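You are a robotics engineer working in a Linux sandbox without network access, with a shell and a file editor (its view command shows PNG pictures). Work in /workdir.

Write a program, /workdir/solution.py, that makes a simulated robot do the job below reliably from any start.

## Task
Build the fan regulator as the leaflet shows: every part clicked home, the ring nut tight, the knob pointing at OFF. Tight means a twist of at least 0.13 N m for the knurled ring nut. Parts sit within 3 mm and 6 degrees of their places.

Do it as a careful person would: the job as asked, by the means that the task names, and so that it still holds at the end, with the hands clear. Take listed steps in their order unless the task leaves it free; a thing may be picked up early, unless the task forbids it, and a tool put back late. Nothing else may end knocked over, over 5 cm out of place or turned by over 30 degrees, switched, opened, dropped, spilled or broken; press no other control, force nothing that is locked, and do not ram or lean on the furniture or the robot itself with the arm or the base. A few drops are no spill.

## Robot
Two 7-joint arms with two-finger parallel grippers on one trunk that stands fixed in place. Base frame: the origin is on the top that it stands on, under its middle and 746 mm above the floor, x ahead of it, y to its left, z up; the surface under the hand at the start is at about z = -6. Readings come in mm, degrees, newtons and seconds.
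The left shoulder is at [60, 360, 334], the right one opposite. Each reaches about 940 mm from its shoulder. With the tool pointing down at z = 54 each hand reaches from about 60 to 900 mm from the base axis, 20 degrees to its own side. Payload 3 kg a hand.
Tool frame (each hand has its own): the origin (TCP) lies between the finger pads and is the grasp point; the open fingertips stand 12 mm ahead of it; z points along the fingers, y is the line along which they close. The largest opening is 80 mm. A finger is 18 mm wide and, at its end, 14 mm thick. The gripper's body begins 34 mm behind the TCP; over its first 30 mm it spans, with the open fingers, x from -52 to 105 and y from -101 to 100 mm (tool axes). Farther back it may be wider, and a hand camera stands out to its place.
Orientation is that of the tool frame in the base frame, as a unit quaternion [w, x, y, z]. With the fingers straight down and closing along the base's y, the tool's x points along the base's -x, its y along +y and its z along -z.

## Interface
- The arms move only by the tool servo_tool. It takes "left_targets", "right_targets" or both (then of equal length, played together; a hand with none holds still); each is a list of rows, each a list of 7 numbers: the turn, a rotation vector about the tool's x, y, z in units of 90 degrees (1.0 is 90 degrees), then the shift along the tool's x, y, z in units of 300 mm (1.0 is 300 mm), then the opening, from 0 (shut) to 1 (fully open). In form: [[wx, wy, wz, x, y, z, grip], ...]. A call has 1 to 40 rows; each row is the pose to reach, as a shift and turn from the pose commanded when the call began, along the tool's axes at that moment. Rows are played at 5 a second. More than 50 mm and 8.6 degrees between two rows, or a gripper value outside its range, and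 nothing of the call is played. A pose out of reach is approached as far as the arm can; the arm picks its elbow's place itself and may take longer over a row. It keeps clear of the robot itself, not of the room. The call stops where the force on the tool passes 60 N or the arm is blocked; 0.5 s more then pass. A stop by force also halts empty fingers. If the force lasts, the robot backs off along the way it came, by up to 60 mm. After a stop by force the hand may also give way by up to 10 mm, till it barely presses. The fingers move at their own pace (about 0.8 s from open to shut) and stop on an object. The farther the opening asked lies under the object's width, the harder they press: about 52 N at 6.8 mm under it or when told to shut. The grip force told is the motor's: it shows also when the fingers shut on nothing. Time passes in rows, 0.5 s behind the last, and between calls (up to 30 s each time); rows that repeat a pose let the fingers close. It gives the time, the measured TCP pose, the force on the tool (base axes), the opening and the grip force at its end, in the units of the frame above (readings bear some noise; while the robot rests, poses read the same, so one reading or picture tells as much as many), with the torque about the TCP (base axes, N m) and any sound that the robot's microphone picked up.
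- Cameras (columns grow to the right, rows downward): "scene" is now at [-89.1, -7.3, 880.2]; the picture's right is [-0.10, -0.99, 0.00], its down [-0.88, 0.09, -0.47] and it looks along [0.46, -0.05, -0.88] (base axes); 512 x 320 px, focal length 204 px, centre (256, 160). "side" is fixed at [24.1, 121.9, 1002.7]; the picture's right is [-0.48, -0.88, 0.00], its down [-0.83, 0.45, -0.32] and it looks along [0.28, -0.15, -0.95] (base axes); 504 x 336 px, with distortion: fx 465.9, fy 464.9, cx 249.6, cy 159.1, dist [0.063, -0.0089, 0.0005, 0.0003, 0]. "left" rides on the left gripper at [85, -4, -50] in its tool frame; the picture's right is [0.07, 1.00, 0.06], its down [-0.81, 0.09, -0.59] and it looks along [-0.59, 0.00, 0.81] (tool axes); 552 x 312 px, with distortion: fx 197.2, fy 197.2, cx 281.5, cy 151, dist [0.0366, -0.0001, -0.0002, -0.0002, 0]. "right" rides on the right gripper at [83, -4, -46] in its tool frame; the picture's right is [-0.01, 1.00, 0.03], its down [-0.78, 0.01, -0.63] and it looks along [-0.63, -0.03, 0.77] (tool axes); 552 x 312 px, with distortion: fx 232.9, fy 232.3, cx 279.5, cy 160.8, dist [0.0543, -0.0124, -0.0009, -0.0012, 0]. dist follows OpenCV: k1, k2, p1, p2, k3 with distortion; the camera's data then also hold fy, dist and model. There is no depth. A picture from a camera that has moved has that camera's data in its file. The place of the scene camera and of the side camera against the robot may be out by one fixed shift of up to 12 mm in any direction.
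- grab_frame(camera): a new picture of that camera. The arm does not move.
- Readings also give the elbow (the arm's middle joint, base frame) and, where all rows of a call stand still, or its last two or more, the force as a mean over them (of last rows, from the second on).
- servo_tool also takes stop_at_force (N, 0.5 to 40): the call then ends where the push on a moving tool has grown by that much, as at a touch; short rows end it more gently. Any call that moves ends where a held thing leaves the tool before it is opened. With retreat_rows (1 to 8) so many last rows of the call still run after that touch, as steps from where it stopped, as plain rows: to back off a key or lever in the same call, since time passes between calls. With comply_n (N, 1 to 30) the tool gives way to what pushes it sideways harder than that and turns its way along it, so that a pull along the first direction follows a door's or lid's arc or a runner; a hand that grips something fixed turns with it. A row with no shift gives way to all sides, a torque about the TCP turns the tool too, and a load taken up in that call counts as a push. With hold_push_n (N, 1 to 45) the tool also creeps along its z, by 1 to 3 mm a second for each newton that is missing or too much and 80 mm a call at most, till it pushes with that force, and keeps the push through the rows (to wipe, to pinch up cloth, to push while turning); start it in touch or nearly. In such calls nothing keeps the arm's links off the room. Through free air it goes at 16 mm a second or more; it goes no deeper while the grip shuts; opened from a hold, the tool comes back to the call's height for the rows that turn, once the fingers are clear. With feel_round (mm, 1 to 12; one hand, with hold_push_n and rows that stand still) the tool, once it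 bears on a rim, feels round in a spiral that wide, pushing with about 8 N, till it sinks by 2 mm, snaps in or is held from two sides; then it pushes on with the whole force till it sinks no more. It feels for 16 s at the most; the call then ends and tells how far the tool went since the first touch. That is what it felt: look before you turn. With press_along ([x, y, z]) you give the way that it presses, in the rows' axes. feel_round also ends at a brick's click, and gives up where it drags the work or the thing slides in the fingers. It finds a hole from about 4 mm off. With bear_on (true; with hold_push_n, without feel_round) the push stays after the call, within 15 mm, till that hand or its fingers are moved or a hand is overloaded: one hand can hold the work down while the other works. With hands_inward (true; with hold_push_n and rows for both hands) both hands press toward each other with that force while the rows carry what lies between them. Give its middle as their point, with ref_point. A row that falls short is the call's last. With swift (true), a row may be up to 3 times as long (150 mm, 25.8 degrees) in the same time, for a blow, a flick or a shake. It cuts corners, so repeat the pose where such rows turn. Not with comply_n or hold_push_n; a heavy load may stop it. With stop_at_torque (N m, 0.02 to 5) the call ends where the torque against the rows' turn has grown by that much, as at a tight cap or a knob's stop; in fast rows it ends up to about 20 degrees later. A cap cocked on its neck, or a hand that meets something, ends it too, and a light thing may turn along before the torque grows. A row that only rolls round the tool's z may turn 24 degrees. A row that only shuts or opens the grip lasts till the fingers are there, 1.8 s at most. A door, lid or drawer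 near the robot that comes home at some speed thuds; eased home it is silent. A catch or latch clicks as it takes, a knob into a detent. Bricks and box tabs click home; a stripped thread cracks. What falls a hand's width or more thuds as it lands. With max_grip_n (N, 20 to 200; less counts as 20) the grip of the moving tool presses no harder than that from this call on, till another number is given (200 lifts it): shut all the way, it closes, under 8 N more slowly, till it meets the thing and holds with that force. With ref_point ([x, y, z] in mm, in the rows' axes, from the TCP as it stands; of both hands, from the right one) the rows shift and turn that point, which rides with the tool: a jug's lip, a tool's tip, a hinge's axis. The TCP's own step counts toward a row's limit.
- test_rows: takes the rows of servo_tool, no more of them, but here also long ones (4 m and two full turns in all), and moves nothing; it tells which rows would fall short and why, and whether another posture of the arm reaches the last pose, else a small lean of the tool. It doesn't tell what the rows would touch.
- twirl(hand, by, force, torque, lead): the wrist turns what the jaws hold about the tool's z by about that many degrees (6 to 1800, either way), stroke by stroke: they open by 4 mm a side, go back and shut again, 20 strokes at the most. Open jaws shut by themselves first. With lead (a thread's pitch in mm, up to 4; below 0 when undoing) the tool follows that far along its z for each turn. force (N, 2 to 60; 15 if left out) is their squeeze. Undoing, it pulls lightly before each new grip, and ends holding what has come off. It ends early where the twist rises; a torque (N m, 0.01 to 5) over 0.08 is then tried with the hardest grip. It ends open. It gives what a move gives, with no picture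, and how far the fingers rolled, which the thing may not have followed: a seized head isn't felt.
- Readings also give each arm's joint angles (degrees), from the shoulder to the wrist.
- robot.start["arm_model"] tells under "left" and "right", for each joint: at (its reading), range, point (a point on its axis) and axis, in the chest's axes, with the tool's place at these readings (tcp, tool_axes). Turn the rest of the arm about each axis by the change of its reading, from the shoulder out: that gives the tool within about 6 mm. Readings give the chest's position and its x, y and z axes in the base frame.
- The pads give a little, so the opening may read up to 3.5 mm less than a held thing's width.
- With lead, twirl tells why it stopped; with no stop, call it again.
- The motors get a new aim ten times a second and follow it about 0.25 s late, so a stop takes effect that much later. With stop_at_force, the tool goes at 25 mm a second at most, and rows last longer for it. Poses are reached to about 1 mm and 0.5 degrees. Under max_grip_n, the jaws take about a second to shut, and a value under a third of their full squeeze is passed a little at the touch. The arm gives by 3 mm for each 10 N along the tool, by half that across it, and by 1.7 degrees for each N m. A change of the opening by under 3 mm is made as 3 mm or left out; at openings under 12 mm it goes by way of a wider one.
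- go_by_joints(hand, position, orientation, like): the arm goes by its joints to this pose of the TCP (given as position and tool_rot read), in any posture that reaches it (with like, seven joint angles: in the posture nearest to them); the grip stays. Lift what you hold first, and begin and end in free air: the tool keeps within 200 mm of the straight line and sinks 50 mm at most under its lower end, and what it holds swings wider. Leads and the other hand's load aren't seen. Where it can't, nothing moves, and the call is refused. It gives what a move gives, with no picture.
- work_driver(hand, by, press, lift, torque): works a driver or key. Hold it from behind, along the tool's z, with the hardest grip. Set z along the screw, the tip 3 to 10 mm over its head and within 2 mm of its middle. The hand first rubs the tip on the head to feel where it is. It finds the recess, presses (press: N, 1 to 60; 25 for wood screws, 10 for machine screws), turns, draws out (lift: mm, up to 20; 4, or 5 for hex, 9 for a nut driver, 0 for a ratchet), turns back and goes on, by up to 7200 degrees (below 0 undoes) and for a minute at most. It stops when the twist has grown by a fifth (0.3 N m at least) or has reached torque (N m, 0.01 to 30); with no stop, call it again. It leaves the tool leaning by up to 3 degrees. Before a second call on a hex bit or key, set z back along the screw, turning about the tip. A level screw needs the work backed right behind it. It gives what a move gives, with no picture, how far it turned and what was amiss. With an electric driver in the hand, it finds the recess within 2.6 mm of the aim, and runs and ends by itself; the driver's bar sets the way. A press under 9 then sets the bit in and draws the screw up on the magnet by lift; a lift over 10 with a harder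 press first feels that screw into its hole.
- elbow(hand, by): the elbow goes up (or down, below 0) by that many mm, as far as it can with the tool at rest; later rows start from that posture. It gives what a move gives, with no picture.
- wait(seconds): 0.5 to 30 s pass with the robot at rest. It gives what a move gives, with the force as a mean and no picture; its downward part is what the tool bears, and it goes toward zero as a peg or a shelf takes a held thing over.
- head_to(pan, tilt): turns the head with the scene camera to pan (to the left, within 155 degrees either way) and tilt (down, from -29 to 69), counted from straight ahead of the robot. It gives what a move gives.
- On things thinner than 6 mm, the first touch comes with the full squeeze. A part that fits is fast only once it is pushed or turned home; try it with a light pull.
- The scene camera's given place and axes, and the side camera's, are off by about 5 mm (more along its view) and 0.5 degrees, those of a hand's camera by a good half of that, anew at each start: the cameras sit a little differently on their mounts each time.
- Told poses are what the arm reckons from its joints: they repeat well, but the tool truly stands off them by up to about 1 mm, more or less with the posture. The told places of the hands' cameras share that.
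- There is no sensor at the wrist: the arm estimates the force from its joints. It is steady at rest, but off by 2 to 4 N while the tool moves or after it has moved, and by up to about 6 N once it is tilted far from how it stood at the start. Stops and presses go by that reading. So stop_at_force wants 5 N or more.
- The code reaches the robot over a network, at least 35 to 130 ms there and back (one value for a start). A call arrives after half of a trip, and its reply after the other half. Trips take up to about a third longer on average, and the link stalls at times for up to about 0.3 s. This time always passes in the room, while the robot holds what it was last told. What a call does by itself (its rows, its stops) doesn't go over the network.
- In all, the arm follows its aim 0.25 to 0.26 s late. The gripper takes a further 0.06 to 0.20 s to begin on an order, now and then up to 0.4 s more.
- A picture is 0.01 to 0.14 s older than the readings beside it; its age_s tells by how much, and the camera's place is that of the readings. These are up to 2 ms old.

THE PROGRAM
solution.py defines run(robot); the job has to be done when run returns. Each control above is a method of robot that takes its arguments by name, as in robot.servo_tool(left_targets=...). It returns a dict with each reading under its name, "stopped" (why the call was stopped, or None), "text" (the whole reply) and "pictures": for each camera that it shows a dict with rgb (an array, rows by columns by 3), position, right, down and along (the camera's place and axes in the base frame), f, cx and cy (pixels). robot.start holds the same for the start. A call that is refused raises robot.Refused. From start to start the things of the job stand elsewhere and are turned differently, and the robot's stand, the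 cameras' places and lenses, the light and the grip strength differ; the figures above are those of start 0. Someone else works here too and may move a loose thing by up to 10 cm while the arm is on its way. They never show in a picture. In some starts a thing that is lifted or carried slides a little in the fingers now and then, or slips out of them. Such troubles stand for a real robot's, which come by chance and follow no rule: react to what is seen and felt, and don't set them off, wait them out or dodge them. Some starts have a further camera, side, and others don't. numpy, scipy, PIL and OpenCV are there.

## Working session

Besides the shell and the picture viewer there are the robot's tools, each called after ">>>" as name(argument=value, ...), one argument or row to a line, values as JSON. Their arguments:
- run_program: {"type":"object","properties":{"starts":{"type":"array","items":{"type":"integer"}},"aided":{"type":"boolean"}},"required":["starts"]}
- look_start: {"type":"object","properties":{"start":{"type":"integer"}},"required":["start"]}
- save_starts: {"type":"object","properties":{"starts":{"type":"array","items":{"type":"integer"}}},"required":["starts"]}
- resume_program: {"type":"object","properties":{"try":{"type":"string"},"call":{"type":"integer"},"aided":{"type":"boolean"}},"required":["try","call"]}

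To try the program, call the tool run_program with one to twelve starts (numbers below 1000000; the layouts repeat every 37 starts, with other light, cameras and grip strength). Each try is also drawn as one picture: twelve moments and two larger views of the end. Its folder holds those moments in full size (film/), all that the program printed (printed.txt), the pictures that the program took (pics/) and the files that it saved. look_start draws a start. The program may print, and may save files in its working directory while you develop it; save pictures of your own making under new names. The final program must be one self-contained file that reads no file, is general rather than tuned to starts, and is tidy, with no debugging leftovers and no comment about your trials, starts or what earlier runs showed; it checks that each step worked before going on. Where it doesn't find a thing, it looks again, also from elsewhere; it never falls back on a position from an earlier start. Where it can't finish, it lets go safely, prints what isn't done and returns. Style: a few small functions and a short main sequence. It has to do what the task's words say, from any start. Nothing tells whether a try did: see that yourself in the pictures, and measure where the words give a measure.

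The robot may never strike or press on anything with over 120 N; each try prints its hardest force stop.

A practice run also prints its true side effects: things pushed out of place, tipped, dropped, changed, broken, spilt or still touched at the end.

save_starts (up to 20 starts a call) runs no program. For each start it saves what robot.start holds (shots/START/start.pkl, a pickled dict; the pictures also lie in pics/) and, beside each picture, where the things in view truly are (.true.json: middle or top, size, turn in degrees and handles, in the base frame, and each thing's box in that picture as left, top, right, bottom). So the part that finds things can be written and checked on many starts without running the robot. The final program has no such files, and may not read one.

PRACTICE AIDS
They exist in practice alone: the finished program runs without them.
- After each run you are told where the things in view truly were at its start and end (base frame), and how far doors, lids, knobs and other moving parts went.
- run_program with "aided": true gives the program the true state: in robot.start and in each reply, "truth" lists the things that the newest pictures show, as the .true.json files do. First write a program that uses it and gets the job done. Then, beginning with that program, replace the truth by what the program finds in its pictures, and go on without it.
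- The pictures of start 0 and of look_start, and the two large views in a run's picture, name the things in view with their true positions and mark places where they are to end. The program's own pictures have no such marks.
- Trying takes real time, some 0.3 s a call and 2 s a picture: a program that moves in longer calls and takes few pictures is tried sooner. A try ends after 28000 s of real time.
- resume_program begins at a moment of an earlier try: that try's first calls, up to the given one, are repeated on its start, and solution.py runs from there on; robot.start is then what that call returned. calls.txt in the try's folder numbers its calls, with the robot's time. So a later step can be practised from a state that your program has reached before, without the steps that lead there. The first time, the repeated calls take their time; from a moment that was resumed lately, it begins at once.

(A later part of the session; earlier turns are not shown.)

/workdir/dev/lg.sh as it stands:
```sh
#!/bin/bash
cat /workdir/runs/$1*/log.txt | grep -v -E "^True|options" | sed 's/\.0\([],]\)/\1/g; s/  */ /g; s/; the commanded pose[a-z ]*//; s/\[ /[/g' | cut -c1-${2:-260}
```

```bash
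cd /workdir/dev && ./lg.sh 019_start0 220
```

```text
mat q0.29 [352.82 -6.76 3.33] leaflet q0.60 [594.62 93.39 163.97] [[595, 94, 126], -84, 0, [-6, 259]]
calibrated left 10 q0.54 [351.43 -6.68 4.61] 0.921 [-2.08 -1.82 1.33] [[352, -7, 14], -84, 0, [5, 23]]
calibrated right 10 q0.55 [351.92 -6.95 4.76] 0.923 [10.25 0.21 -5.93] [[352, -7, 14], -84, 0, [5, 23]]
 stock cover [0.7, 0.02, 0.12, 0.01] err [0.1 -0.6 -1.2] tilt 0/0 yaw 0
 stock circuit board [0.63] err [-0.5 -0.2 -0.1] tilt 0/0 yaw 0
 stock knob [0.56, 0.05] err [0.1 0.3 -1.1] tilt 4/0 yaw -1
 stock rotary switch [0.69, 0.01, 0] err [-0.1 0.1 -1.7] tilt 90/90
 stock dial plate [0.68] err [0.3 0. -0.8] tilt 0/0 yaw -0
 stock large capacitor [0.73, 0.28, 0.02, 0.01] err [-0.3 -0.7 -0.9] tilt 90/90
 stock ceramic resistor [0.69, 0.15, 0.16, 0.13] err [0.3 -0.6 -1.5] tilt 90/90
 stock ring nut [0.8, 0, 0.07, 0.06] err [-0.1 -0.4 -0.2] tilt 0/0 yaw 153
 stock medium capacitor [0.41] err [-0.2 -0.4 -0.4] tilt 90/90
 stock terminal block [0.64, 0.16, 0.11, 0.09] err [-0.5 -0.3 0.1] tilt 90/90
 stock small capacitor [0.63, -0.02, 0.02, 0.02] err [0.1 -0.1 -0.2] tilt 90/90
circuit board t124 call 86
 locate ['r20', 'r21', 'r22'] q0.83 a0.87 err [0.2 -0.4 0.6] tilt 0/0 yaw 0
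 picked right tilt 0->-0 cost -7.8 FINAL w 43.4/44.3 [0.1 0.7 0.5] t170
 load 23 q0.80/0.80 [-0.06 0.18 0.28] [0.15 0.23 -0.1 ] err [0.1 -0.4 0.1] tilt 0/0 yaw -0
 host q0.43 [0.1 0.04 0. ] [-0.05]
 load 24 q0.79/0.79 [-0.06 0.07 0.06] [0.08 -0.02 -0.06] err [0.3 -0.3 -0.8] tilt 0/0 yaw 0
 host q0.52 [0.07 -0.18 0. ] [0.05]
 touch [-0.24 0.74 0.96] [-1.3 0.8 2.5] 25 err [-1. -0.1 -1.4] tilt 0/0 yaw -0
 press 30.4/8 30.3/15 30.2/20 30.1/29 30.1/35 29.2/38 snap
 SEATED circuit board 26 q0.87 [0.64 0.37 -0.31] [-0.12 -0.04 -0.27] snap err [-0. -0.1 -0.4] tilt 0/0 yaw -0
rotary switch t190 call 123
 locate ['r27', 'r28', 'r29'] q0.59 a0.97 err [0.4 -0. -0.9] tilt 90/90
 picked right tilt 0->0 cost 1.9 w 15.3/16.6 [0. 1.6 0.6] t238
 put down [-0.47 -0.24 -0.11] [0.6 0.6 0.5] 15.3
 locate ['r30', 'r31', 'r32'] q0.55 a0.70 err [-0.3 -0.1 -1.2] tilt 90/90
 picked right tilt 25->50 cost -3.5 w 27.8/27.7 [-2. 2.4 1. ] t273
 put down [0.2 0.28 0.02] [-0.6 0.4 1.2] 27.8
 locate ['r33', 'r34', 'r35'] q0.52 a0.68 err [0.7 -0.2 -1. ] tilt 0/0 yaw -1
 picked right tilt 0->0 cost -7.9 FINAL w 26.8/27.7 [-0.3 0.4 1. ] t318
 load 36 q0.44/0.50 [0.2 0.07 0.79] [0.2 0.94 0.03] err [0.2 -0.7 0.1] tilt 1/0 yaw -0
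 host q0.76 [0.26 -0.9 0. ] [-0.15]
 load 37 q0.55/0.62 [-0.46 0.03 0.46] [0.11 0.95 0.01] err [0.4 0.3 -0.6] tilt 1/1 yaw -0
 host q0.85 [0.37 1.05 0. ] [-0.04]
 touch [0.07 -0.35 1.54] [-0.5 0.4 -0.5] 38 err [-0.4 0. -1.8] tilt 0/2 yaw 180
 press 39.3/5 38.9/11 38.7/19 37.8/21 snap
 SEATED rotary switch 39 q0.54 [0.12 0.3 -0.49] [0.12 1.51 179.42] snap err [0.6 0. 0.2] tilt 0/0 yaw 180
small capacitor t336 call 212
 locate ['r40', 'r41', 'r42'] q0.78 a0.86 err [-0.3 0.1 0.5] tilt 90/90
 picked right tilt 0->-0 cost 1.7 w 19.5/16.6 [-0.3 1. 0.2] t370
 put down [0.2 0.14 0.29] [-1. -0.2 1.4] 19.5
 locate ['r43', 'r44', 'r45'] q0.81 a0.82 err [-0. -0.2 -0.3] tilt 90/90
 picked right tilt 0->0 cost 0.2 w 12.5/13.8 [-2. 0.2 0.4] t403
 put down [0.19 -0.41 0.31] [-1.2 2. -0.7] 12.5
 locate ['r46', 'r47', 'r48'] q0.78 a0.84 err [0.6 -0.1 -0.3] tilt 90/90
 picked right tilt 25->50 cost -3.0 w 15.1/16.6 [0.3 0.6 1.5] t439
 put down [0.11 -0.3 -0.36] [-2.2 2.1 0.2] 15.1
 locate ['r49', 'r50', 'r51'] q0.73 a0.88 err [-0.2 1. -0.3] tilt 0/0 yaw -180
 picked right tilt 0->0 cost -7.6 FINAL w 15.6/16.6 [-0.8 1.8 0.8] t478
 load 52 q0.64/0.89 [-1.82 0.01 2.18] [-0.02 3.84 0.02] err [0.6 2.3 -2.1] tilt 4/0 yaw -180
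 host q0.90 [0.22 -0.15 0. ] [-0.01]
 load 53 q0.70/0.90 [2.19 0.02 -1.46] [0.01 -0.02 0. ] err [0.3 0.6 -0.3] tilt 0/4 yaw 180
 host q0.72 [0.29 -0.84 0. ] [0.13]
 touch [0.35 -0.03 1.06] [-1.7 1. 2.3] 54 err [0.4 -0. -1.4] tilt 0/4 yaw -0
 press 38.6/6 38.4/14 37.4/18 snap
 SEATED small capacitor 55 q0.87 [-0.05 -0.01 0.08] [0.15 -0.53 178.76] snap err [0.4 -1. -0.4] tilt 0/0 yaw -0
medium capacitor t495 call 314
 locate ['r56', 'r57', 'r58'] q0.68 a0.60 err [0.1 -0.2 0.2] tilt 90/90
 picked right tilt 0->0 cost 0.1 w 14.6/15.7 [-0.7 -0.3 2.2] t523
 put down [-0.4 -0.23 0.08] [-1.7 1.3 0.3] 14.6
 locate ['r59', 'r60', 'r61'] q0.73 a0.58 err [0.3 -0.3 -0.7] tilt 90/90
 picked right tilt 50->-25 cost -2.9 w 19.2/20.3 [-1.2 2.3 0.8] t557
 put down [-0.4 0.07 -0.04] [-1.6 1.7 0.3] 19.2
 locate ['r62', 'r63', 'r64'] q0.68 a0.72 err [0.6 0. -0. ] tilt 0/0 yaw 180
 picked right tilt 0->0 cost -7.7 FINAL w 19.2/20.3 [0. 1.3 -0.4] t595
 load 65 q0.58/0.83 [-2.24 0.01 1.44] [0. 3.79 0. ] err [0. 1.8 -1.3] tilt 4/1 yaw 180
 host q0.91 [-0.39 0.26 0. ] [-0.07]
 load 66 q0.67/0.67 [-0.02 0.01 0.02] [0.03 -0.21 -0.02] err [0.2 1.7 -1.9] tilt 0/4 yaw -180
 host q0.74 [0.22 0.39 0. ] [0.04]
 touch [0.27 -0.47 2.36] [-0.2 0.1 1.7] 67 err [0.8 2. -3.5] tilt 0/3 yaw 180
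 press 40.4/6 40.3/13 40.3/18 40.7/26 40.0/30 39.0/33 38.2/35 37.2/39 36.8/45 36.5/50 NO CLICK
 press 46.9/5 46.6/12 45.6/16 snap
 SEATED medium capacitor 68 q0.78 [-0.12 0.03 -1.45] [-0.33 -0.23 -0.29] snap err [0.8 -0. -0.5] tilt 0/0 yaw -179
large capacitor t632 call 410
 locate ['r69', 'r70', 'r71'] q0.77 a0.95 err [0.6 -0.2 -0.3] tilt 90/90
 picked right tilt 25->50 cost -3.4 w 23.9/24.9 [-0.9 0.1 0.2] t657
 put down [-0.36 -0.37 -0.3 ] [-3.3 1.1 0.8] 23.9
 locate ['r72', 'r73', 'r74'] q0.68 a0.87 err [0.4 -0. -0.9] tilt 0/0 yaw -0
 picked right tilt 0->-0 cost -7.8 FINAL w 23.9/24.9 [-0.2 1.1 0.5] t703
 load 75 q0.58/0.84 [-2.12 0.02 1.39] [0.02 3.4 -0.01] err [0.4 1.7 -1.4] tilt 4/0 yaw -0
 host q0.90 [-0.1 -0.67 0. ] [-0.05]
 load 76 q0.69/0.70 [0.17 0.01 -0.08] [-0.03 -0.32 0.03] err [0.9 1.4 -1.3] tilt 0/3 yaw -0
 host q0.79 [0.2 -0.18 0. ] [-0.03]
 touch [0.33 0.25 2.71] [0.1 0.6 1.6] 77 err [0.6 1.6 -3.5] tilt 0/3 yaw 180
 press 41.0/6 41.0/14 40.9/20 41.1/27 40.4/32 39.7/37 39.1/42 39.0/47 NO CLICK
 press 48.8/8 48.6/13 47.4/16 snap
 SEATED large capacitor 78 q0.86 [-0. -0.03 -0.92] [0.01 0.9 -179.56] snap err [0.6 -0.4 -0.5] tilt 0/0 yaw 180
terminal block t742 call 487
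 locate ['r79', 'r80', 'r81'] q0.67 a1.00 err [-0.4 -0.8 -0.1] tilt 90/90
 picked right tilt 25->50 cost -3.3 w 17.4/18.5 [-1.2 0.6 -0.6] t778
 put down [-0.37 0.32 -0.29] [-3. 2.8 -1.8] 17.4
 locate ['r82', 'r83', 'r84'] q0.74 a0.77 err [0.4 -0.3 -0.1] tilt 0/0 yaw 0
 picked right tilt 0->0 cost -7.7 FINAL w 17.4/18.5 [-0.7 1.2 -0.9] t821
 load 85 q0.64/0.82 [0.2 -0. -0.36] [0.01 6.77 -0.01] err [1.1 -0.6 -0.4] tilt 7/1 yaw 0
 host q0.91 [0.16 -0.52 0. ] [-0.04]
 load 86 q0.62/0.77 [2.21 -0. -1.31] [0.01 0. -0.01] err [1.5 -3.2 0.6] tilt 0/6 yaw -0
 host q0.77 [0.01 -0.41 0. ] [0.07]
 touch [-0.06 0.42 4.91] [-0.3 0.5 1.9] 87 err [0.9 -2. -3.4] tilt 0/6 yaw 180
 FEEL [-1.75 3.59 1.83] [0.4 0.5 -0.8] snap stopped in row 5 (right hand): it sank and bears again, or is held from two sides88 err [3.9 -1. -0.4] tilt 0/5 yaw 180
 press snap
 SEATED terminal block 89 q0.42 [-0.36 0.02 1.65] [-0.37 0.46 178.93] snap err [3.9 -1. -0.4] tilt 0/0 yaw 180
ceramic resistor t846 call 549
 locate ['r90', 'r91', 'r92'] q0.82 a0.91 err [0.1 0.3 -0.5] tilt 90/90
 picked right tilt 0->0 cost 0.5 w 13.8/14.8 [-0.7 1.3 -0.5] t879
 put down [0.25 0.29 0.01] [-0.3 0.8 2.4] 13.8
 locate ['r93', 'r94', 'r95'] q0.76 a1.00 err [-0.1 0.2 -1. ] tilt 90/90
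 picked right tilt 50->-25 cost -2.8 w 28.6/29.5 [0.6 1.5 -0.8] t918
 put down [-0.31 -0.15 -0.02] [-1.3 1.1 -0.6] 28.6
 locate ['r96', 'r97', 'r98'] q0.70 a0.62 err [-0.2 0. -1.1] tilt 0/0 yaw 180
 picked right tilt 0->-0 cost -7.6 FINAL w 28.6/29.5 [-3.3 0.8 0.2] t960
 load 99 q0.77/0.80 [0.23 0.01 0.56] [0.02 -0.83 -0.01] err [0.3 -0.4 -0.9] tilt 1/0 yaw -180
 host q0.30 [1.15 1.1 0. ] [-0.36]
 load 100 q0.64/0.66 [0.06 0.01 -0.04] [0.01 -0.27 -0.01] err [0.6 -0.2 -1.1] tilt 0/1 yaw 180
 host q0.37 [-0.38 0.47 0. ] [-0.]
 touch [-0.28 0.13 3.36] [-0.9 0.5 1.9] 101 err [0.6 0.4 -3.9] tilt 0/2 yaw -0
 FEEL [-4.31 5.6 0.66] [6. 1.2 8.1] None 102 err [5.6 4.4 -0.9] tilt 0/1 yaw -0
 press 37.5/13 snap
 SEATED ceramic resistor 103 q0.33 [0.11 -0.06 -2.21] [0.3 -0.06 179.42] snap err [5.6 4.4 0.1] tilt 0/0 yaw -0
cover t998 call 637
 locate ['r104', 'r105', 'r106'] q0.82 a0.88 err [-0. -0.4 -1. ] tilt 0/0 yaw -0
 picked right tilt 0->0 cost -7.9 FINAL w 53.3/53.5 [-0.3 1.8 1.3] t1022
 load 107 q0.80/0.80 [0.19 0.15 0.12] [0.21 -0.21 -0.02] err [0.1 -0.2 -0.7] tilt 1/1 yaw 0
 host q0.37 [0.09 1.44 0. ] [-0.06]
 load 108 q0.81/0.81 [0. 0.03 0.02] [-0.04 0.01 -0.02] err [0.3 0. -0.9] tilt 0/0 yaw -0
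 host q0.19 [0.25 -0.37 0. ] [-0.]
 touch [0.06 -0.09 27.17] [-1.4 2.3 2.2] 109 err [0.2 -0.1 -27.6] tilt 0/0 yaw 1
 FEEL [0.89 -3.97 13.78] [-1.7 2.3 1.4] stopped in row 5 (right hand): it sank and bears again, or is held from two sides110 err [4.2 0.9 -14.6] tilt 0/0 yaw -0
 load 111 q0.82/0.82 [-0.02 0. -0.01] [-0.03 -0.01 -0.01] err [0.7 -0.8 -0.4] tilt 0/0 yaw -0
 host q0.22 [0.21 -0.37 0. ] [-0.]
 load 112 q0.83/0.83 [0.01 0.01 0.02] [0. 0.02 -0. ] err [0.1 -0.2 -0.9] tilt 0/0 yaw -0
 host q0.16 [0.11 0.02 0. ] [0.02]
 touch [0.24 -0.25 26.97] [-1.6 1.3 2.5] 113 err [0.2 -0.1 -27.6] tilt 0/0 yaw -0
 FEEL [0.43 -2.94 13.97] [-1.6 1.6 2.9] stopped in row 5 (right hand): it sank and bears again, or is held from two sides114 err [3.2 0.9 -14.6] tilt 0/0 yaw -0
 FAILED the cover does not go into its seat t1057 call 677
 put down [-0.57 -0.97 0.09] [-0.7 2.6 2.9] 53.3
 locate ['l115', 'l116', 'l117'] q0.85 a0.88 err [0.5 -0.2 -1.2] tilt 0/0 yaw 0
 picked left tilt 0->0 cost -7.9 FINAL w 53.3/53.4 [0.2 -1.2 0.4] t1106
 load 118 q0.56/0.78 [0.17 -0.35 2.56] [-0.29 -0.02 -0.18] err [0.4 0.1 -1.2] tilt 0/0 yaw 0
 host q0.58 [-0.12 -2.1 0. ] [0.06]
 load 119 q0.80/0.80 [0.01 -0.08 -0.05] [0.08 -0.04 0.07] err [-0.9 0.8 -0.7] tilt 0/1 yaw -0
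 host q0.53 [-0.32 0.79 0. ] [-0.16]
 touch [-0.74 -0.56 26.72] [-1. -0.3 0. ] 120 err [0.3 -0.2 -27.8] tilt 0/1 yaw 1
 FEEL [-0.04 -2.69 14.02] [0.3 -0.6 0.4] stopped in row 5 (left hand): it sank and bears again, or is held from two sides121 err [2.3 0.8 -14.8] tilt 0/0 yaw -0
 load 122 q0.80/0.80 [0.01 -0.02 0.05] [0.17 0.06 0.02] err [-0.3 0. -1.3] tilt 0/0 yaw -0
 host q0.53 [-0.22 -0.87 0. ] [0.06]
 load 123 q0.82/0.82 [-0.01 -0.02 -0.06] [0.09 -0.05 0.02] err [0. -0. -0.6] tilt 0/1 yaw -0
 host q0.56 [-0.41 0.59 0. ] [-0.2]
 touch [-0.15 0.05 26.93] [0.5 -2.5 0.5] 124 err [-0.3 0.6 -27.8] tilt 0/0 yaw 1
 FEEL [1.01 -2.93 -0.07] [-1.2 -1.5 1.8] snap stopped in row 5 (left hand): it sank and bears again, or is held from two sides125 err [2.7 1.6 -0.8] tilt 0/0 yaw 1
 press snap
 SEATED cover 126 q0.89 [-2.45 -1.35 0.3 ] [-0.01 -0.93 -0.09] snap err [2.7 1.6 -0.8] tilt 0/0 yaw 1
dial plate t1142 call 740
 locate ['l127', 'l128', 'l129'] q0.68 a0.86 err [0. -0.2 -1.1] tilt 0/0 yaw 0
 picked left tilt 0->0 cost -7.6 FINAL w 48.9/49.8 [-0.8 -1.5 -0.2] t1168
 load 130 q0.60/0.60 [0.07 -0.07 0.62] [0.03 0.8 -0.04] err [-0.2 0.6 -1.2] tilt 1/0 yaw 0
 host q0.80 [-2.59 -1.15 0. ] [0.01]
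 load 131 q0.61/0.61 [-0.16 -0.08 0.15] [-0. -0.1 -0.01] err [0.2 0.1 -1.4] tilt 0/1 yaw 0
 host q0.89 [-0.2 -0.44 0. ] [-0.07]
 touch [-0.41 -0.11 0.58] [0.2 -0.9 0.2] 132 err [-0.1 -0. -1.5] tilt 0/1 yaw 0
 press 54.0/5 53.8/12 53.7/17 53.7/22 NO CLICK
 SEATED dial plate 133 q0.89 [0.1 0.24 -0.6 ] [-2.55 -0.22 -0.33] NO CLICK err [-0.1 -0. -1.5] tilt 0/0 yaw 0
ring nut t1189 call 775
 short left [242.91 -384.53 69.07] [76.23 59.46 0. 64.69 -0.04 55.86 -73.73] 14 row 12: the arm would meet the other arm; short by
 short left [242.91 -384.53 69.07] [76.23 59.46 0. 64.69 -0.04 55.86 -73.73] 15 row 12: the arm would meet the other arm; short by
 short left [242.91 -384.53 69.07] [76.23 59.46 0. 64.69 -0.04 55.86 -73.73] 17 row 12: the arm would meet the other arm; short by
 short left [239.57 -384.69 69.07] [76.46 59.26 0. 65.07 -0.04 55.67 -103.5 ] 16 row 14: the arm would meet the other arm; short by
 short left [239.57 -384.69 69.07] [76.46 59.26 0. 65.07 -0.04 55.67 -103.5 ] 16 row 13: the arm would meet the other arm; short by
 short left [239.57 -384.69 69.07] [76.46 59.26 0. 65.07 -0.04 55.67 -103.5 ] 18 row 14: the arm would meet the other arm; short by
 short left [236.59 -383.15 69.07] [76.63 58.69 0. 66.13 -0.03 55.16 -133.33] 19 row 17: the arm would meet the other arm; short by
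 short left [236.59 -383.15 69.07] [76.63 58.69 0. 66.13 -0.03 55.16 -133.33] 20 row 16: the arm would meet the other arm; short by
 short left [236.59 -383.15 69.07] [76.63 58.69 0. 66.13 -0.03 55.16 -133.33] 22 row 17: the arm would meet the other arm; short by
 locate ['l134', 'l135', 'l136'] q0.64 a1.00 err [-0.3 -0.3 -0.6] tilt 0/0 yaw -86
 short left [240.68 -378.29 6.98] [76.25 65.1 0. 63.99 -0.04 50.89 -126.52] 26 row 23: the arm would meet the other arm; short by
 short left [240.68 -378.29 6.98] [76.25 65.1 0. 63.99 -0.04 50.89 -126.52] 29 row 3: the arm would meet the other arm; short by 
 short left [240.68 -378.29 6.98] [76.25 65.1 0. 63.99 -0.04 50.89 -126.52] 31 row 3: the arm would meet the other arm; short by 
 short left [240.68 -378.29 6.98] [76.27 65.11 0. 63.97 -0.04 50.92 -96.5 ] 24 row 21: the arm would meet the other arm; short by
 short left [240.68 -378.29 6.98] [76.27 65.11 0. 63.97 -0.04 50.92 -96.5 ] 26 row 23: the arm would meet the other arm; short by
 short left [240.68 -378.29 6.98] [76.27 65.11 0. 63.97 -0.04 50.92 -96.5 ] 29 row 3: the arm would meet the other arm; short by 
 short left [240.68 -378.29 6.98] [76.28 65.13 0. 63.93 -0.04 50.95 -81.49] 24 row 21: the arm would meet the other arm; short by
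 short left [240.68 -378.29 6.98] [76.28 65.13 0. 63.93 -0.04 50.95 -81.49] 27 row 3: the arm would meet the other arm; short by 
 short left [240.68 -378.29 6.98] [76.28 65.13 0. 63.93 -0.04 50.95 -81.49] 28 row 3: the arm would meet the other arm; short by 
 short left [240.68 -378.29 6.98] [76.28 65.15 0. 63.89 -0.04 50.98 -66.49] 23 row 20: the arm would meet the other arm; short by
 short left [240.68 -378.29 6.98] [76.28 65.15 0. 63.89 -0.04 50.98 -66.49] 26 row 3: the arm would meet the other arm; short by 
 short left [240.68 -378.29 6.98] [76.28 65.15 0. 63.89 -0.04 50.98 -66.49] 27 row 3: the arm would meet the other arm; short by 
 short left [240.68 -378.29 6.98] [76.26 65.1 0. 63.99 -0.04 50.9 -111.51] 25 row 22: the arm would meet the other arm; short by
 short left [240.68 -378.29 6.98] [76.26 65.1 0. 63.99 -0.04 50.9 -111.51] 28 row 3: the arm would meet the other arm; short by 
 short left [240.68 -378.29 6.98] [76.26 65.1 0. 63.99 -0.04 50.9 -111.51] 30 row 3: the arm would meet the other arm; short by 
 FAILED no way to take the ring nut was found t1220 call 815
 short left [242.66 -384.44 69.07] [76.24 59.42 0. 64.76 -0.04 55.83 -73.71] 22 row 20: the arm would meet the other arm; short by
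 short left [242.66 -384.44 69.07] [76.24 59.42 0. 64.76 -0.04 55.83 -73.71] 25 row 3: the arm would meet the other arm; short by 
 short left [242.66 -384.44 69.07] [76.24 59.42 0. 64.76 -0.04 55.83 -73.71] 26 row 2: the arm would meet the other arm; short by 
 short left [239.32 -384.61 69.07] [76.48 59.22 0. 65.14 -0.04 55.64 -103.48] 23 row 21: the arm would meet the other arm; short by
 short left [239.32 -384.61 69.07] [76.48 59.22 0. 65.14 -0.04 55.64 -103.48] 26 row 24: the arm would meet the other arm; short by
 short left [239.32 -384.61 69.07] [76.48 59.22 0. 65.14 -0.04 55.64 -103.48] 28 row 2: the arm would meet the other arm; short by 
 short left [236.34 -383.08 69.07] [76.65 58.66 0. 66.19 -0.04 55.13 -133.31] 26 row 24: the arm would meet the other arm; short by
 short left [236.34 -383.08 69.07] [76.65 58.66 0. 66.19 -0.04 55.13 -133.31] 29 row 3: the arm would meet the other arm; short by 
 short left [236.34 -383.08 69.07] [76.65 58.66 0. 66.19 -0.04 55.13 -133.31] 30 row 2: the arm would meet the other arm; short by 
 locate ['l137', 'l138', 'l139'] q0.63 a0.99 err [-0.3 -0.1 -0.1] tilt 0/0 yaw -43
 short left [240.75 -378.14 6.98] [76.23 65.08 0. 64.04 -0.03 50.86 -143.89] 28 row 25: the arm would meet the other arm; short by
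 short left [240.75 -378.14 6.98] [76.23 65.08 0. 64.04 -0.03 50.86 -143.89] 31 row 28: the arm would meet the other arm; short by
 short left [240.75 -378.14 6.98] [76.22 65.26 0. 63.69 0.04 51.03 111.05] 23 row 20: the arm would meet the other arm; short by
 short left [240.75 -378.14 6.98] [76.22 65.26 0. 63.69 0.04 51.03 111.05] 25 row 22: the arm would meet the other arm; short by
 short left [240.75 -378.14 6.98] [76.25 65.07 0. 64.05 -0.04 50.87 -113.86] 25 row 22: the arm would meet the other arm; short by
 short left [240.75 -378.14 6.98] [76.25 65.07 0. 64.05 -0.04 50.87 -113.86] 28 row 3: the arm would meet the other arm; short by 
 short left [240.75 -378.14 6.98] [76.25 65.07 0. 64.05 -0.04 50.87 -113.86] 30 row 3: the arm would meet the other arm; short by 
 short left [240.75 -378.14 6.98] [76.24 65.07 0. 64.05 -0.04 50.86 -128.88] 26 row 23: the arm would meet the other arm; short by
 short left [240.75 -378.14 6.98] [76.24 65.07 0. 64.05 -0.04 50.86 -128.88] 29 row 26: the arm would meet the other arm; short by
 short left [240.75 -378.14 6.98] [76.24 65.07 0. 64.05 -0.04 50.86 -128.88] 31 row 3: the arm would meet the other arm; short by 
 short left [240.75 -378.14 6.98] [76.26 65.08 0. 64.03 -0.04 50.89 -98.86] 24 row 21: the arm would meet the other arm; short by
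 short left [240.75 -378.14 6.98] [76.26 65.08 0. 64.03 -0.04 50.89 -98.86] 27 row 3: the arm would meet the other arm; short by 
 short left [240.75 -378.14 6.98] [76.26 65.08 0. 64.03 -0.04 50.89 -98.86] 29 row 3: the arm would meet the other arm; short by 
 FAILED no way to take the ring nut was found t1272 call 862
 short left [242.73 -384.29 69.07] [76.24 59.39 0. 64.82 -0.04 55.8 -73.72] 22 row 20: the arm would meet the other arm; short by
 short left [242.73 -384.29 69.07] [76.24 59.39 0. 64.82 -0.04 55.8 -73.72] 25 row 3: the arm would meet the other arm; short by 
 short left [242.73 -384.29 69.07] [76.24 59.39 0. 64.82 -0.04 55.8 -73.72] 26 row 2: the arm would meet the other arm; short by 
 short left [239.39 -384.46 69.07] [76.47 59.19 0. 65.2 -0.04 55.61 -103.49] 23 row 21: the arm would meet the other arm; short by
 short left [239.39 -384.46 69.07] [76.47 59.19 0. 65.2 -0.04 55.61 -103.49] 26 row 24: the arm would meet the other arm; short by
 short left [239.39 -384.46 69.07] [76.47 59.19 0. 65.2 -0.04 55.61 -103.49] 28 row 2: the arm would meet the other arm; short by 
 short left [236.41 -382.93 69.07] [76.64 58.63 0. 66.25 -0.04 55.1 -133.32] 26 row 24: the arm would meet the other arm; short by
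 short left [236.41 -382.93 69.07] [76.64 58.63 0. 66.25 -0.04 55.1 -133.32] 29 row 3: the arm would meet the other arm; short by 
 short left [236.41 -382.93 69.07] [76.64 58.63 0. 66.25 -0.04 55.1 -133.32] 30 row 2: the arm would meet the other arm; short by 
 locate ['l140', 'l141', 'l142'] q0.66 a1.00 err [-0.5 -0.4 -0.9] tilt 0/0 yaw -56
 short left [240.53 -378.4 6.98] [76.25 65.13 0. 63.94 -0.03 50.9 -141.3 ] 28 row 25: the arm would meet the other arm; short by
 short left [240.53 -378.4 6.98] [76.25 65.13 0. 63.94 -0.03 50.9 -141.3 ] 31 row 3: the arm would meet the other arm; short by 
 short left [240.53 -378.4 6.98] [76.29 65.15 0. 63.9 -0.04 50.96 -81.26] 24 row 21: the arm would meet the other arm; short by
 short left [240.53 -378.4 6.98] [76.29 65.15 0. 63.9 -0.04 50.96 -81.26] 27 row 3: the arm would meet the other arm; short by 
 short left [240.53 -378.4 6.98] [76.29 65.15 0. 63.9 -0.04 50.96 -81.26] 28 row 3: the arm would meet the other arm; short by 
 short left [240.53 -378.4 6.98] [76.26 65.12 0. 63.96 -0.04 50.91 -126.29] 26 row 23: the arm would meet the other arm; short by
 short left [240.53 -378.4 6.98] [76.26 65.12 0. 63.96 -0.04 50.91 -126.29] 29 row 26: the arm would meet the other arm; short by
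 short left [240.53 -378.4 6.98] [76.26 65.12 0. 63.96 -0.04 50.91 -126.29] 31 row 3: the arm would meet the other arm; short by 
 short left [240.53 -378.4 6.98] [76.28 65.13 0. 63.93 -0.04 50.94 -96.27] 24 row 21: the arm would meet the other arm; short by
 short left [240.53 -378.4 6.98] [76.28 65.13 0. 63.93 -0.04 50.94 -96.27] 27 row 3: the arm would meet the other arm; short by 
 short left [240.53 -378.4 6.98] [76.28 65.13 0. 63.93 -0.04 50.94 -96.27] 29 row 3: the arm would meet the other arm; short by 
 short left [240.53 -378.4 6.98] [76.27 65.12 0. 63.95 -0.04 50.92 -111.28] 25 row 22: the arm would meet the other arm; short by
 short left [240.53 -378.4 6.98] [76.27 65.12 0. 63.95 -0.04 50.92 -111.28] 28 row 3: the arm would meet the other arm; short by 
 short left [240.53 -378.4 6.98] [76.27 65.12 0. 63.95 -0.04 50.92 -111.28] 30 row 3: the arm would meet the other arm; short by 
 FAILED no way to take the ring nut was found t1327 call 913
 short left [242.51 -384.55 69.07] [76.26 59.44 0. 64.73 -0.04 55.85 -73.7 ] 22 row 20: the arm would meet the other arm; short by
 short left [242.51 -384.55 69.07] [76.26 59.44 0. 64.73 -0.04 55.85 -73.7 ] 25 row 3: the arm would meet the other arm; short by 
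 short left [242.51 -384.55 69.07] [76.26 59.44 0. 64.73 -0.04 55.85 -73.7 ] 26 row 2: the arm would meet the other arm; short by 
 short left [239.17 -384.72 69.07] [76.49 59.24 0. 65.1 -0.04 55.65 -103.47] 23 row 21: the arm would meet the other arm; short by
 short left [239.17 -384.72 69.07] [76.49 59.24 0. 65.1 -0.04 55.65 -103.47] 26 row 24: the arm would meet the other arm; short by
 short left [239.17 -384.72 69.07] [76.49 59.24 0. 65.1 -0.04 55.65 -103.47] 28 row 2: the arm would meet the other arm; short by 
 short left [236.19 -383.19 69.07] [76.66 58.68 0. 66.16 -0.04 55.14 -133.3 ] 26 row 24: the arm would meet the other arm; short by
 short left [236.19 -383.19 69.07] [76.66 58.68 0. 66.16 -0.04 55.14 -133.3 ] 29 row 3: the arm would meet the other arm; short by 
 short left [236.19 -383.19 69.07] [76.66 58.68 0. 66.16 -0.04 55.14 -133.3 ] 30 row 2: the arm would meet the other arm; short by 
 locate ['l143', 'l144', 'l145'] q0.65 a1.00 err [-0.6 -0.4 -0.4] tilt 0/0 yaw 140
 short left [240.38 -378.4 6.98] [76.3 65.14 0. 63.91 -0.04 50.96 -80.32] 23 row 20: the arm would meet the other arm; short by
 short left [240.38 -378.4 6.98] [76.3 65.14 0. 63.91 -0.04 50.96 -80.32] 26 row 3: the arm would meet the other arm; short by 
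 short left [240.38 -378.4 6.98] [76.3 65.14 0. 63.91 -0.04 50.96 -80.32] 27 row 2: the arm would meet the other arm; short by 
 picked left tilt 15->15 cost -3.0 w 19.5/21.7 [-0.4 -1.6 -0.9] t1409
 put down [0.06 0.09 0.15] [-1.5 -1.1 -0.7] 18.7
 locate ['l146', 'l147', 'l148'] q0.87 a0.99 err [-0.2 0.5 -0. ] tilt 0/0 yaw -115
 picked left tilt 0->0 cost -7.5 FINAL w 19.8/21.7 [0.3 -1.6 0.1] t1455
 load 149 q0.67/0.66 [0.02 -0.04 0.13] [-0.04 0.09 0. ] err [-0.2 0.5 -0. ] tilt 0/1 yaw -114
 host q0.82 [0.08 -0.38 0. ] [-0.09]
 load 150 q0.64/0.63 [-0.05 -0.04 0.03] [-0.04 0.06 0. ] err [-0.3 0.5 -0.6] tilt 0/0 yaw -114
 host q0.79 [0.12 -0.04 0. ] [-0.04]
 touch [-0.3 0.34 10.25] [0.1 -1.6 0.8] 151 err [0.1 -0.5 -10.5] tilt 0/0 yaw -133
 twirl 1080.0 None 63.7 [0.5 -0.6 -1.4] 152 [[348, -12, 53], 58, 0, [50, 57]]
 twirl 950.0 None 59.5 [0.3 0. -0.4] 153 [[348, -13, 50], -171, 0, [46, 53]]
 twirl 326.0 the twist at the wrist rose to the torque asked for 58.7 [-0.4 -1.1 -0.8] 154 [[349, -13, 48], -168, 0, [45, 52]]
 SEATED ring nut 155 q0.56 [-0.51 -0.53 1.36] [0.61 0.03 17.14] NO CLICK err [0.1 0.5 -1.5] tilt 0/0 yaw 83
knob t1627 call 1016
 locate ['l156', 'l157', 'l158'] q0.51 a0.96 err [-0.3 0.2 -1. ] tilt 4/0 yaw -1
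 picked left tilt 1->-4 cost -7.6 FINAL w 26.3/27.6 [-0.1 -2.2 0.6] t1655
 load 159 q0.55/0.69 [-1.12 -0.06 2.08] [-0.06 -2.44 -2.45] err [-1.2 0. -1.2] tilt 2/4 yaw 1
 host q0.82 [-0.41 -0.75 0. ] [0.36]
 load 160 q0.74/0.75 [-0.13 -0.05 0.05] [-0. -0.1 0.2] err [-1.8 0.3 -1.7] tilt 0/2 yaw 1
 host q0.81 [-0.5 -0.04 0. ] [-0.05]
 touch [-0.05 0.39 0.34] [-0.9 -0.9 1.7] 161 err [-1.8 0.8 -1.5] tilt 0/1 yaw 1
 press 69.8/6 69.5/14 69.2/19 68.4/23 snap
 SEATED knob 162 q0.53 [0.15 -0.17 -1.52] [0.44 -0.69 -0.92] snap err [-1.8 0.8 -0.5] tilt 0/0 yaw 1
real 1560 cpu 109 pics 163
```

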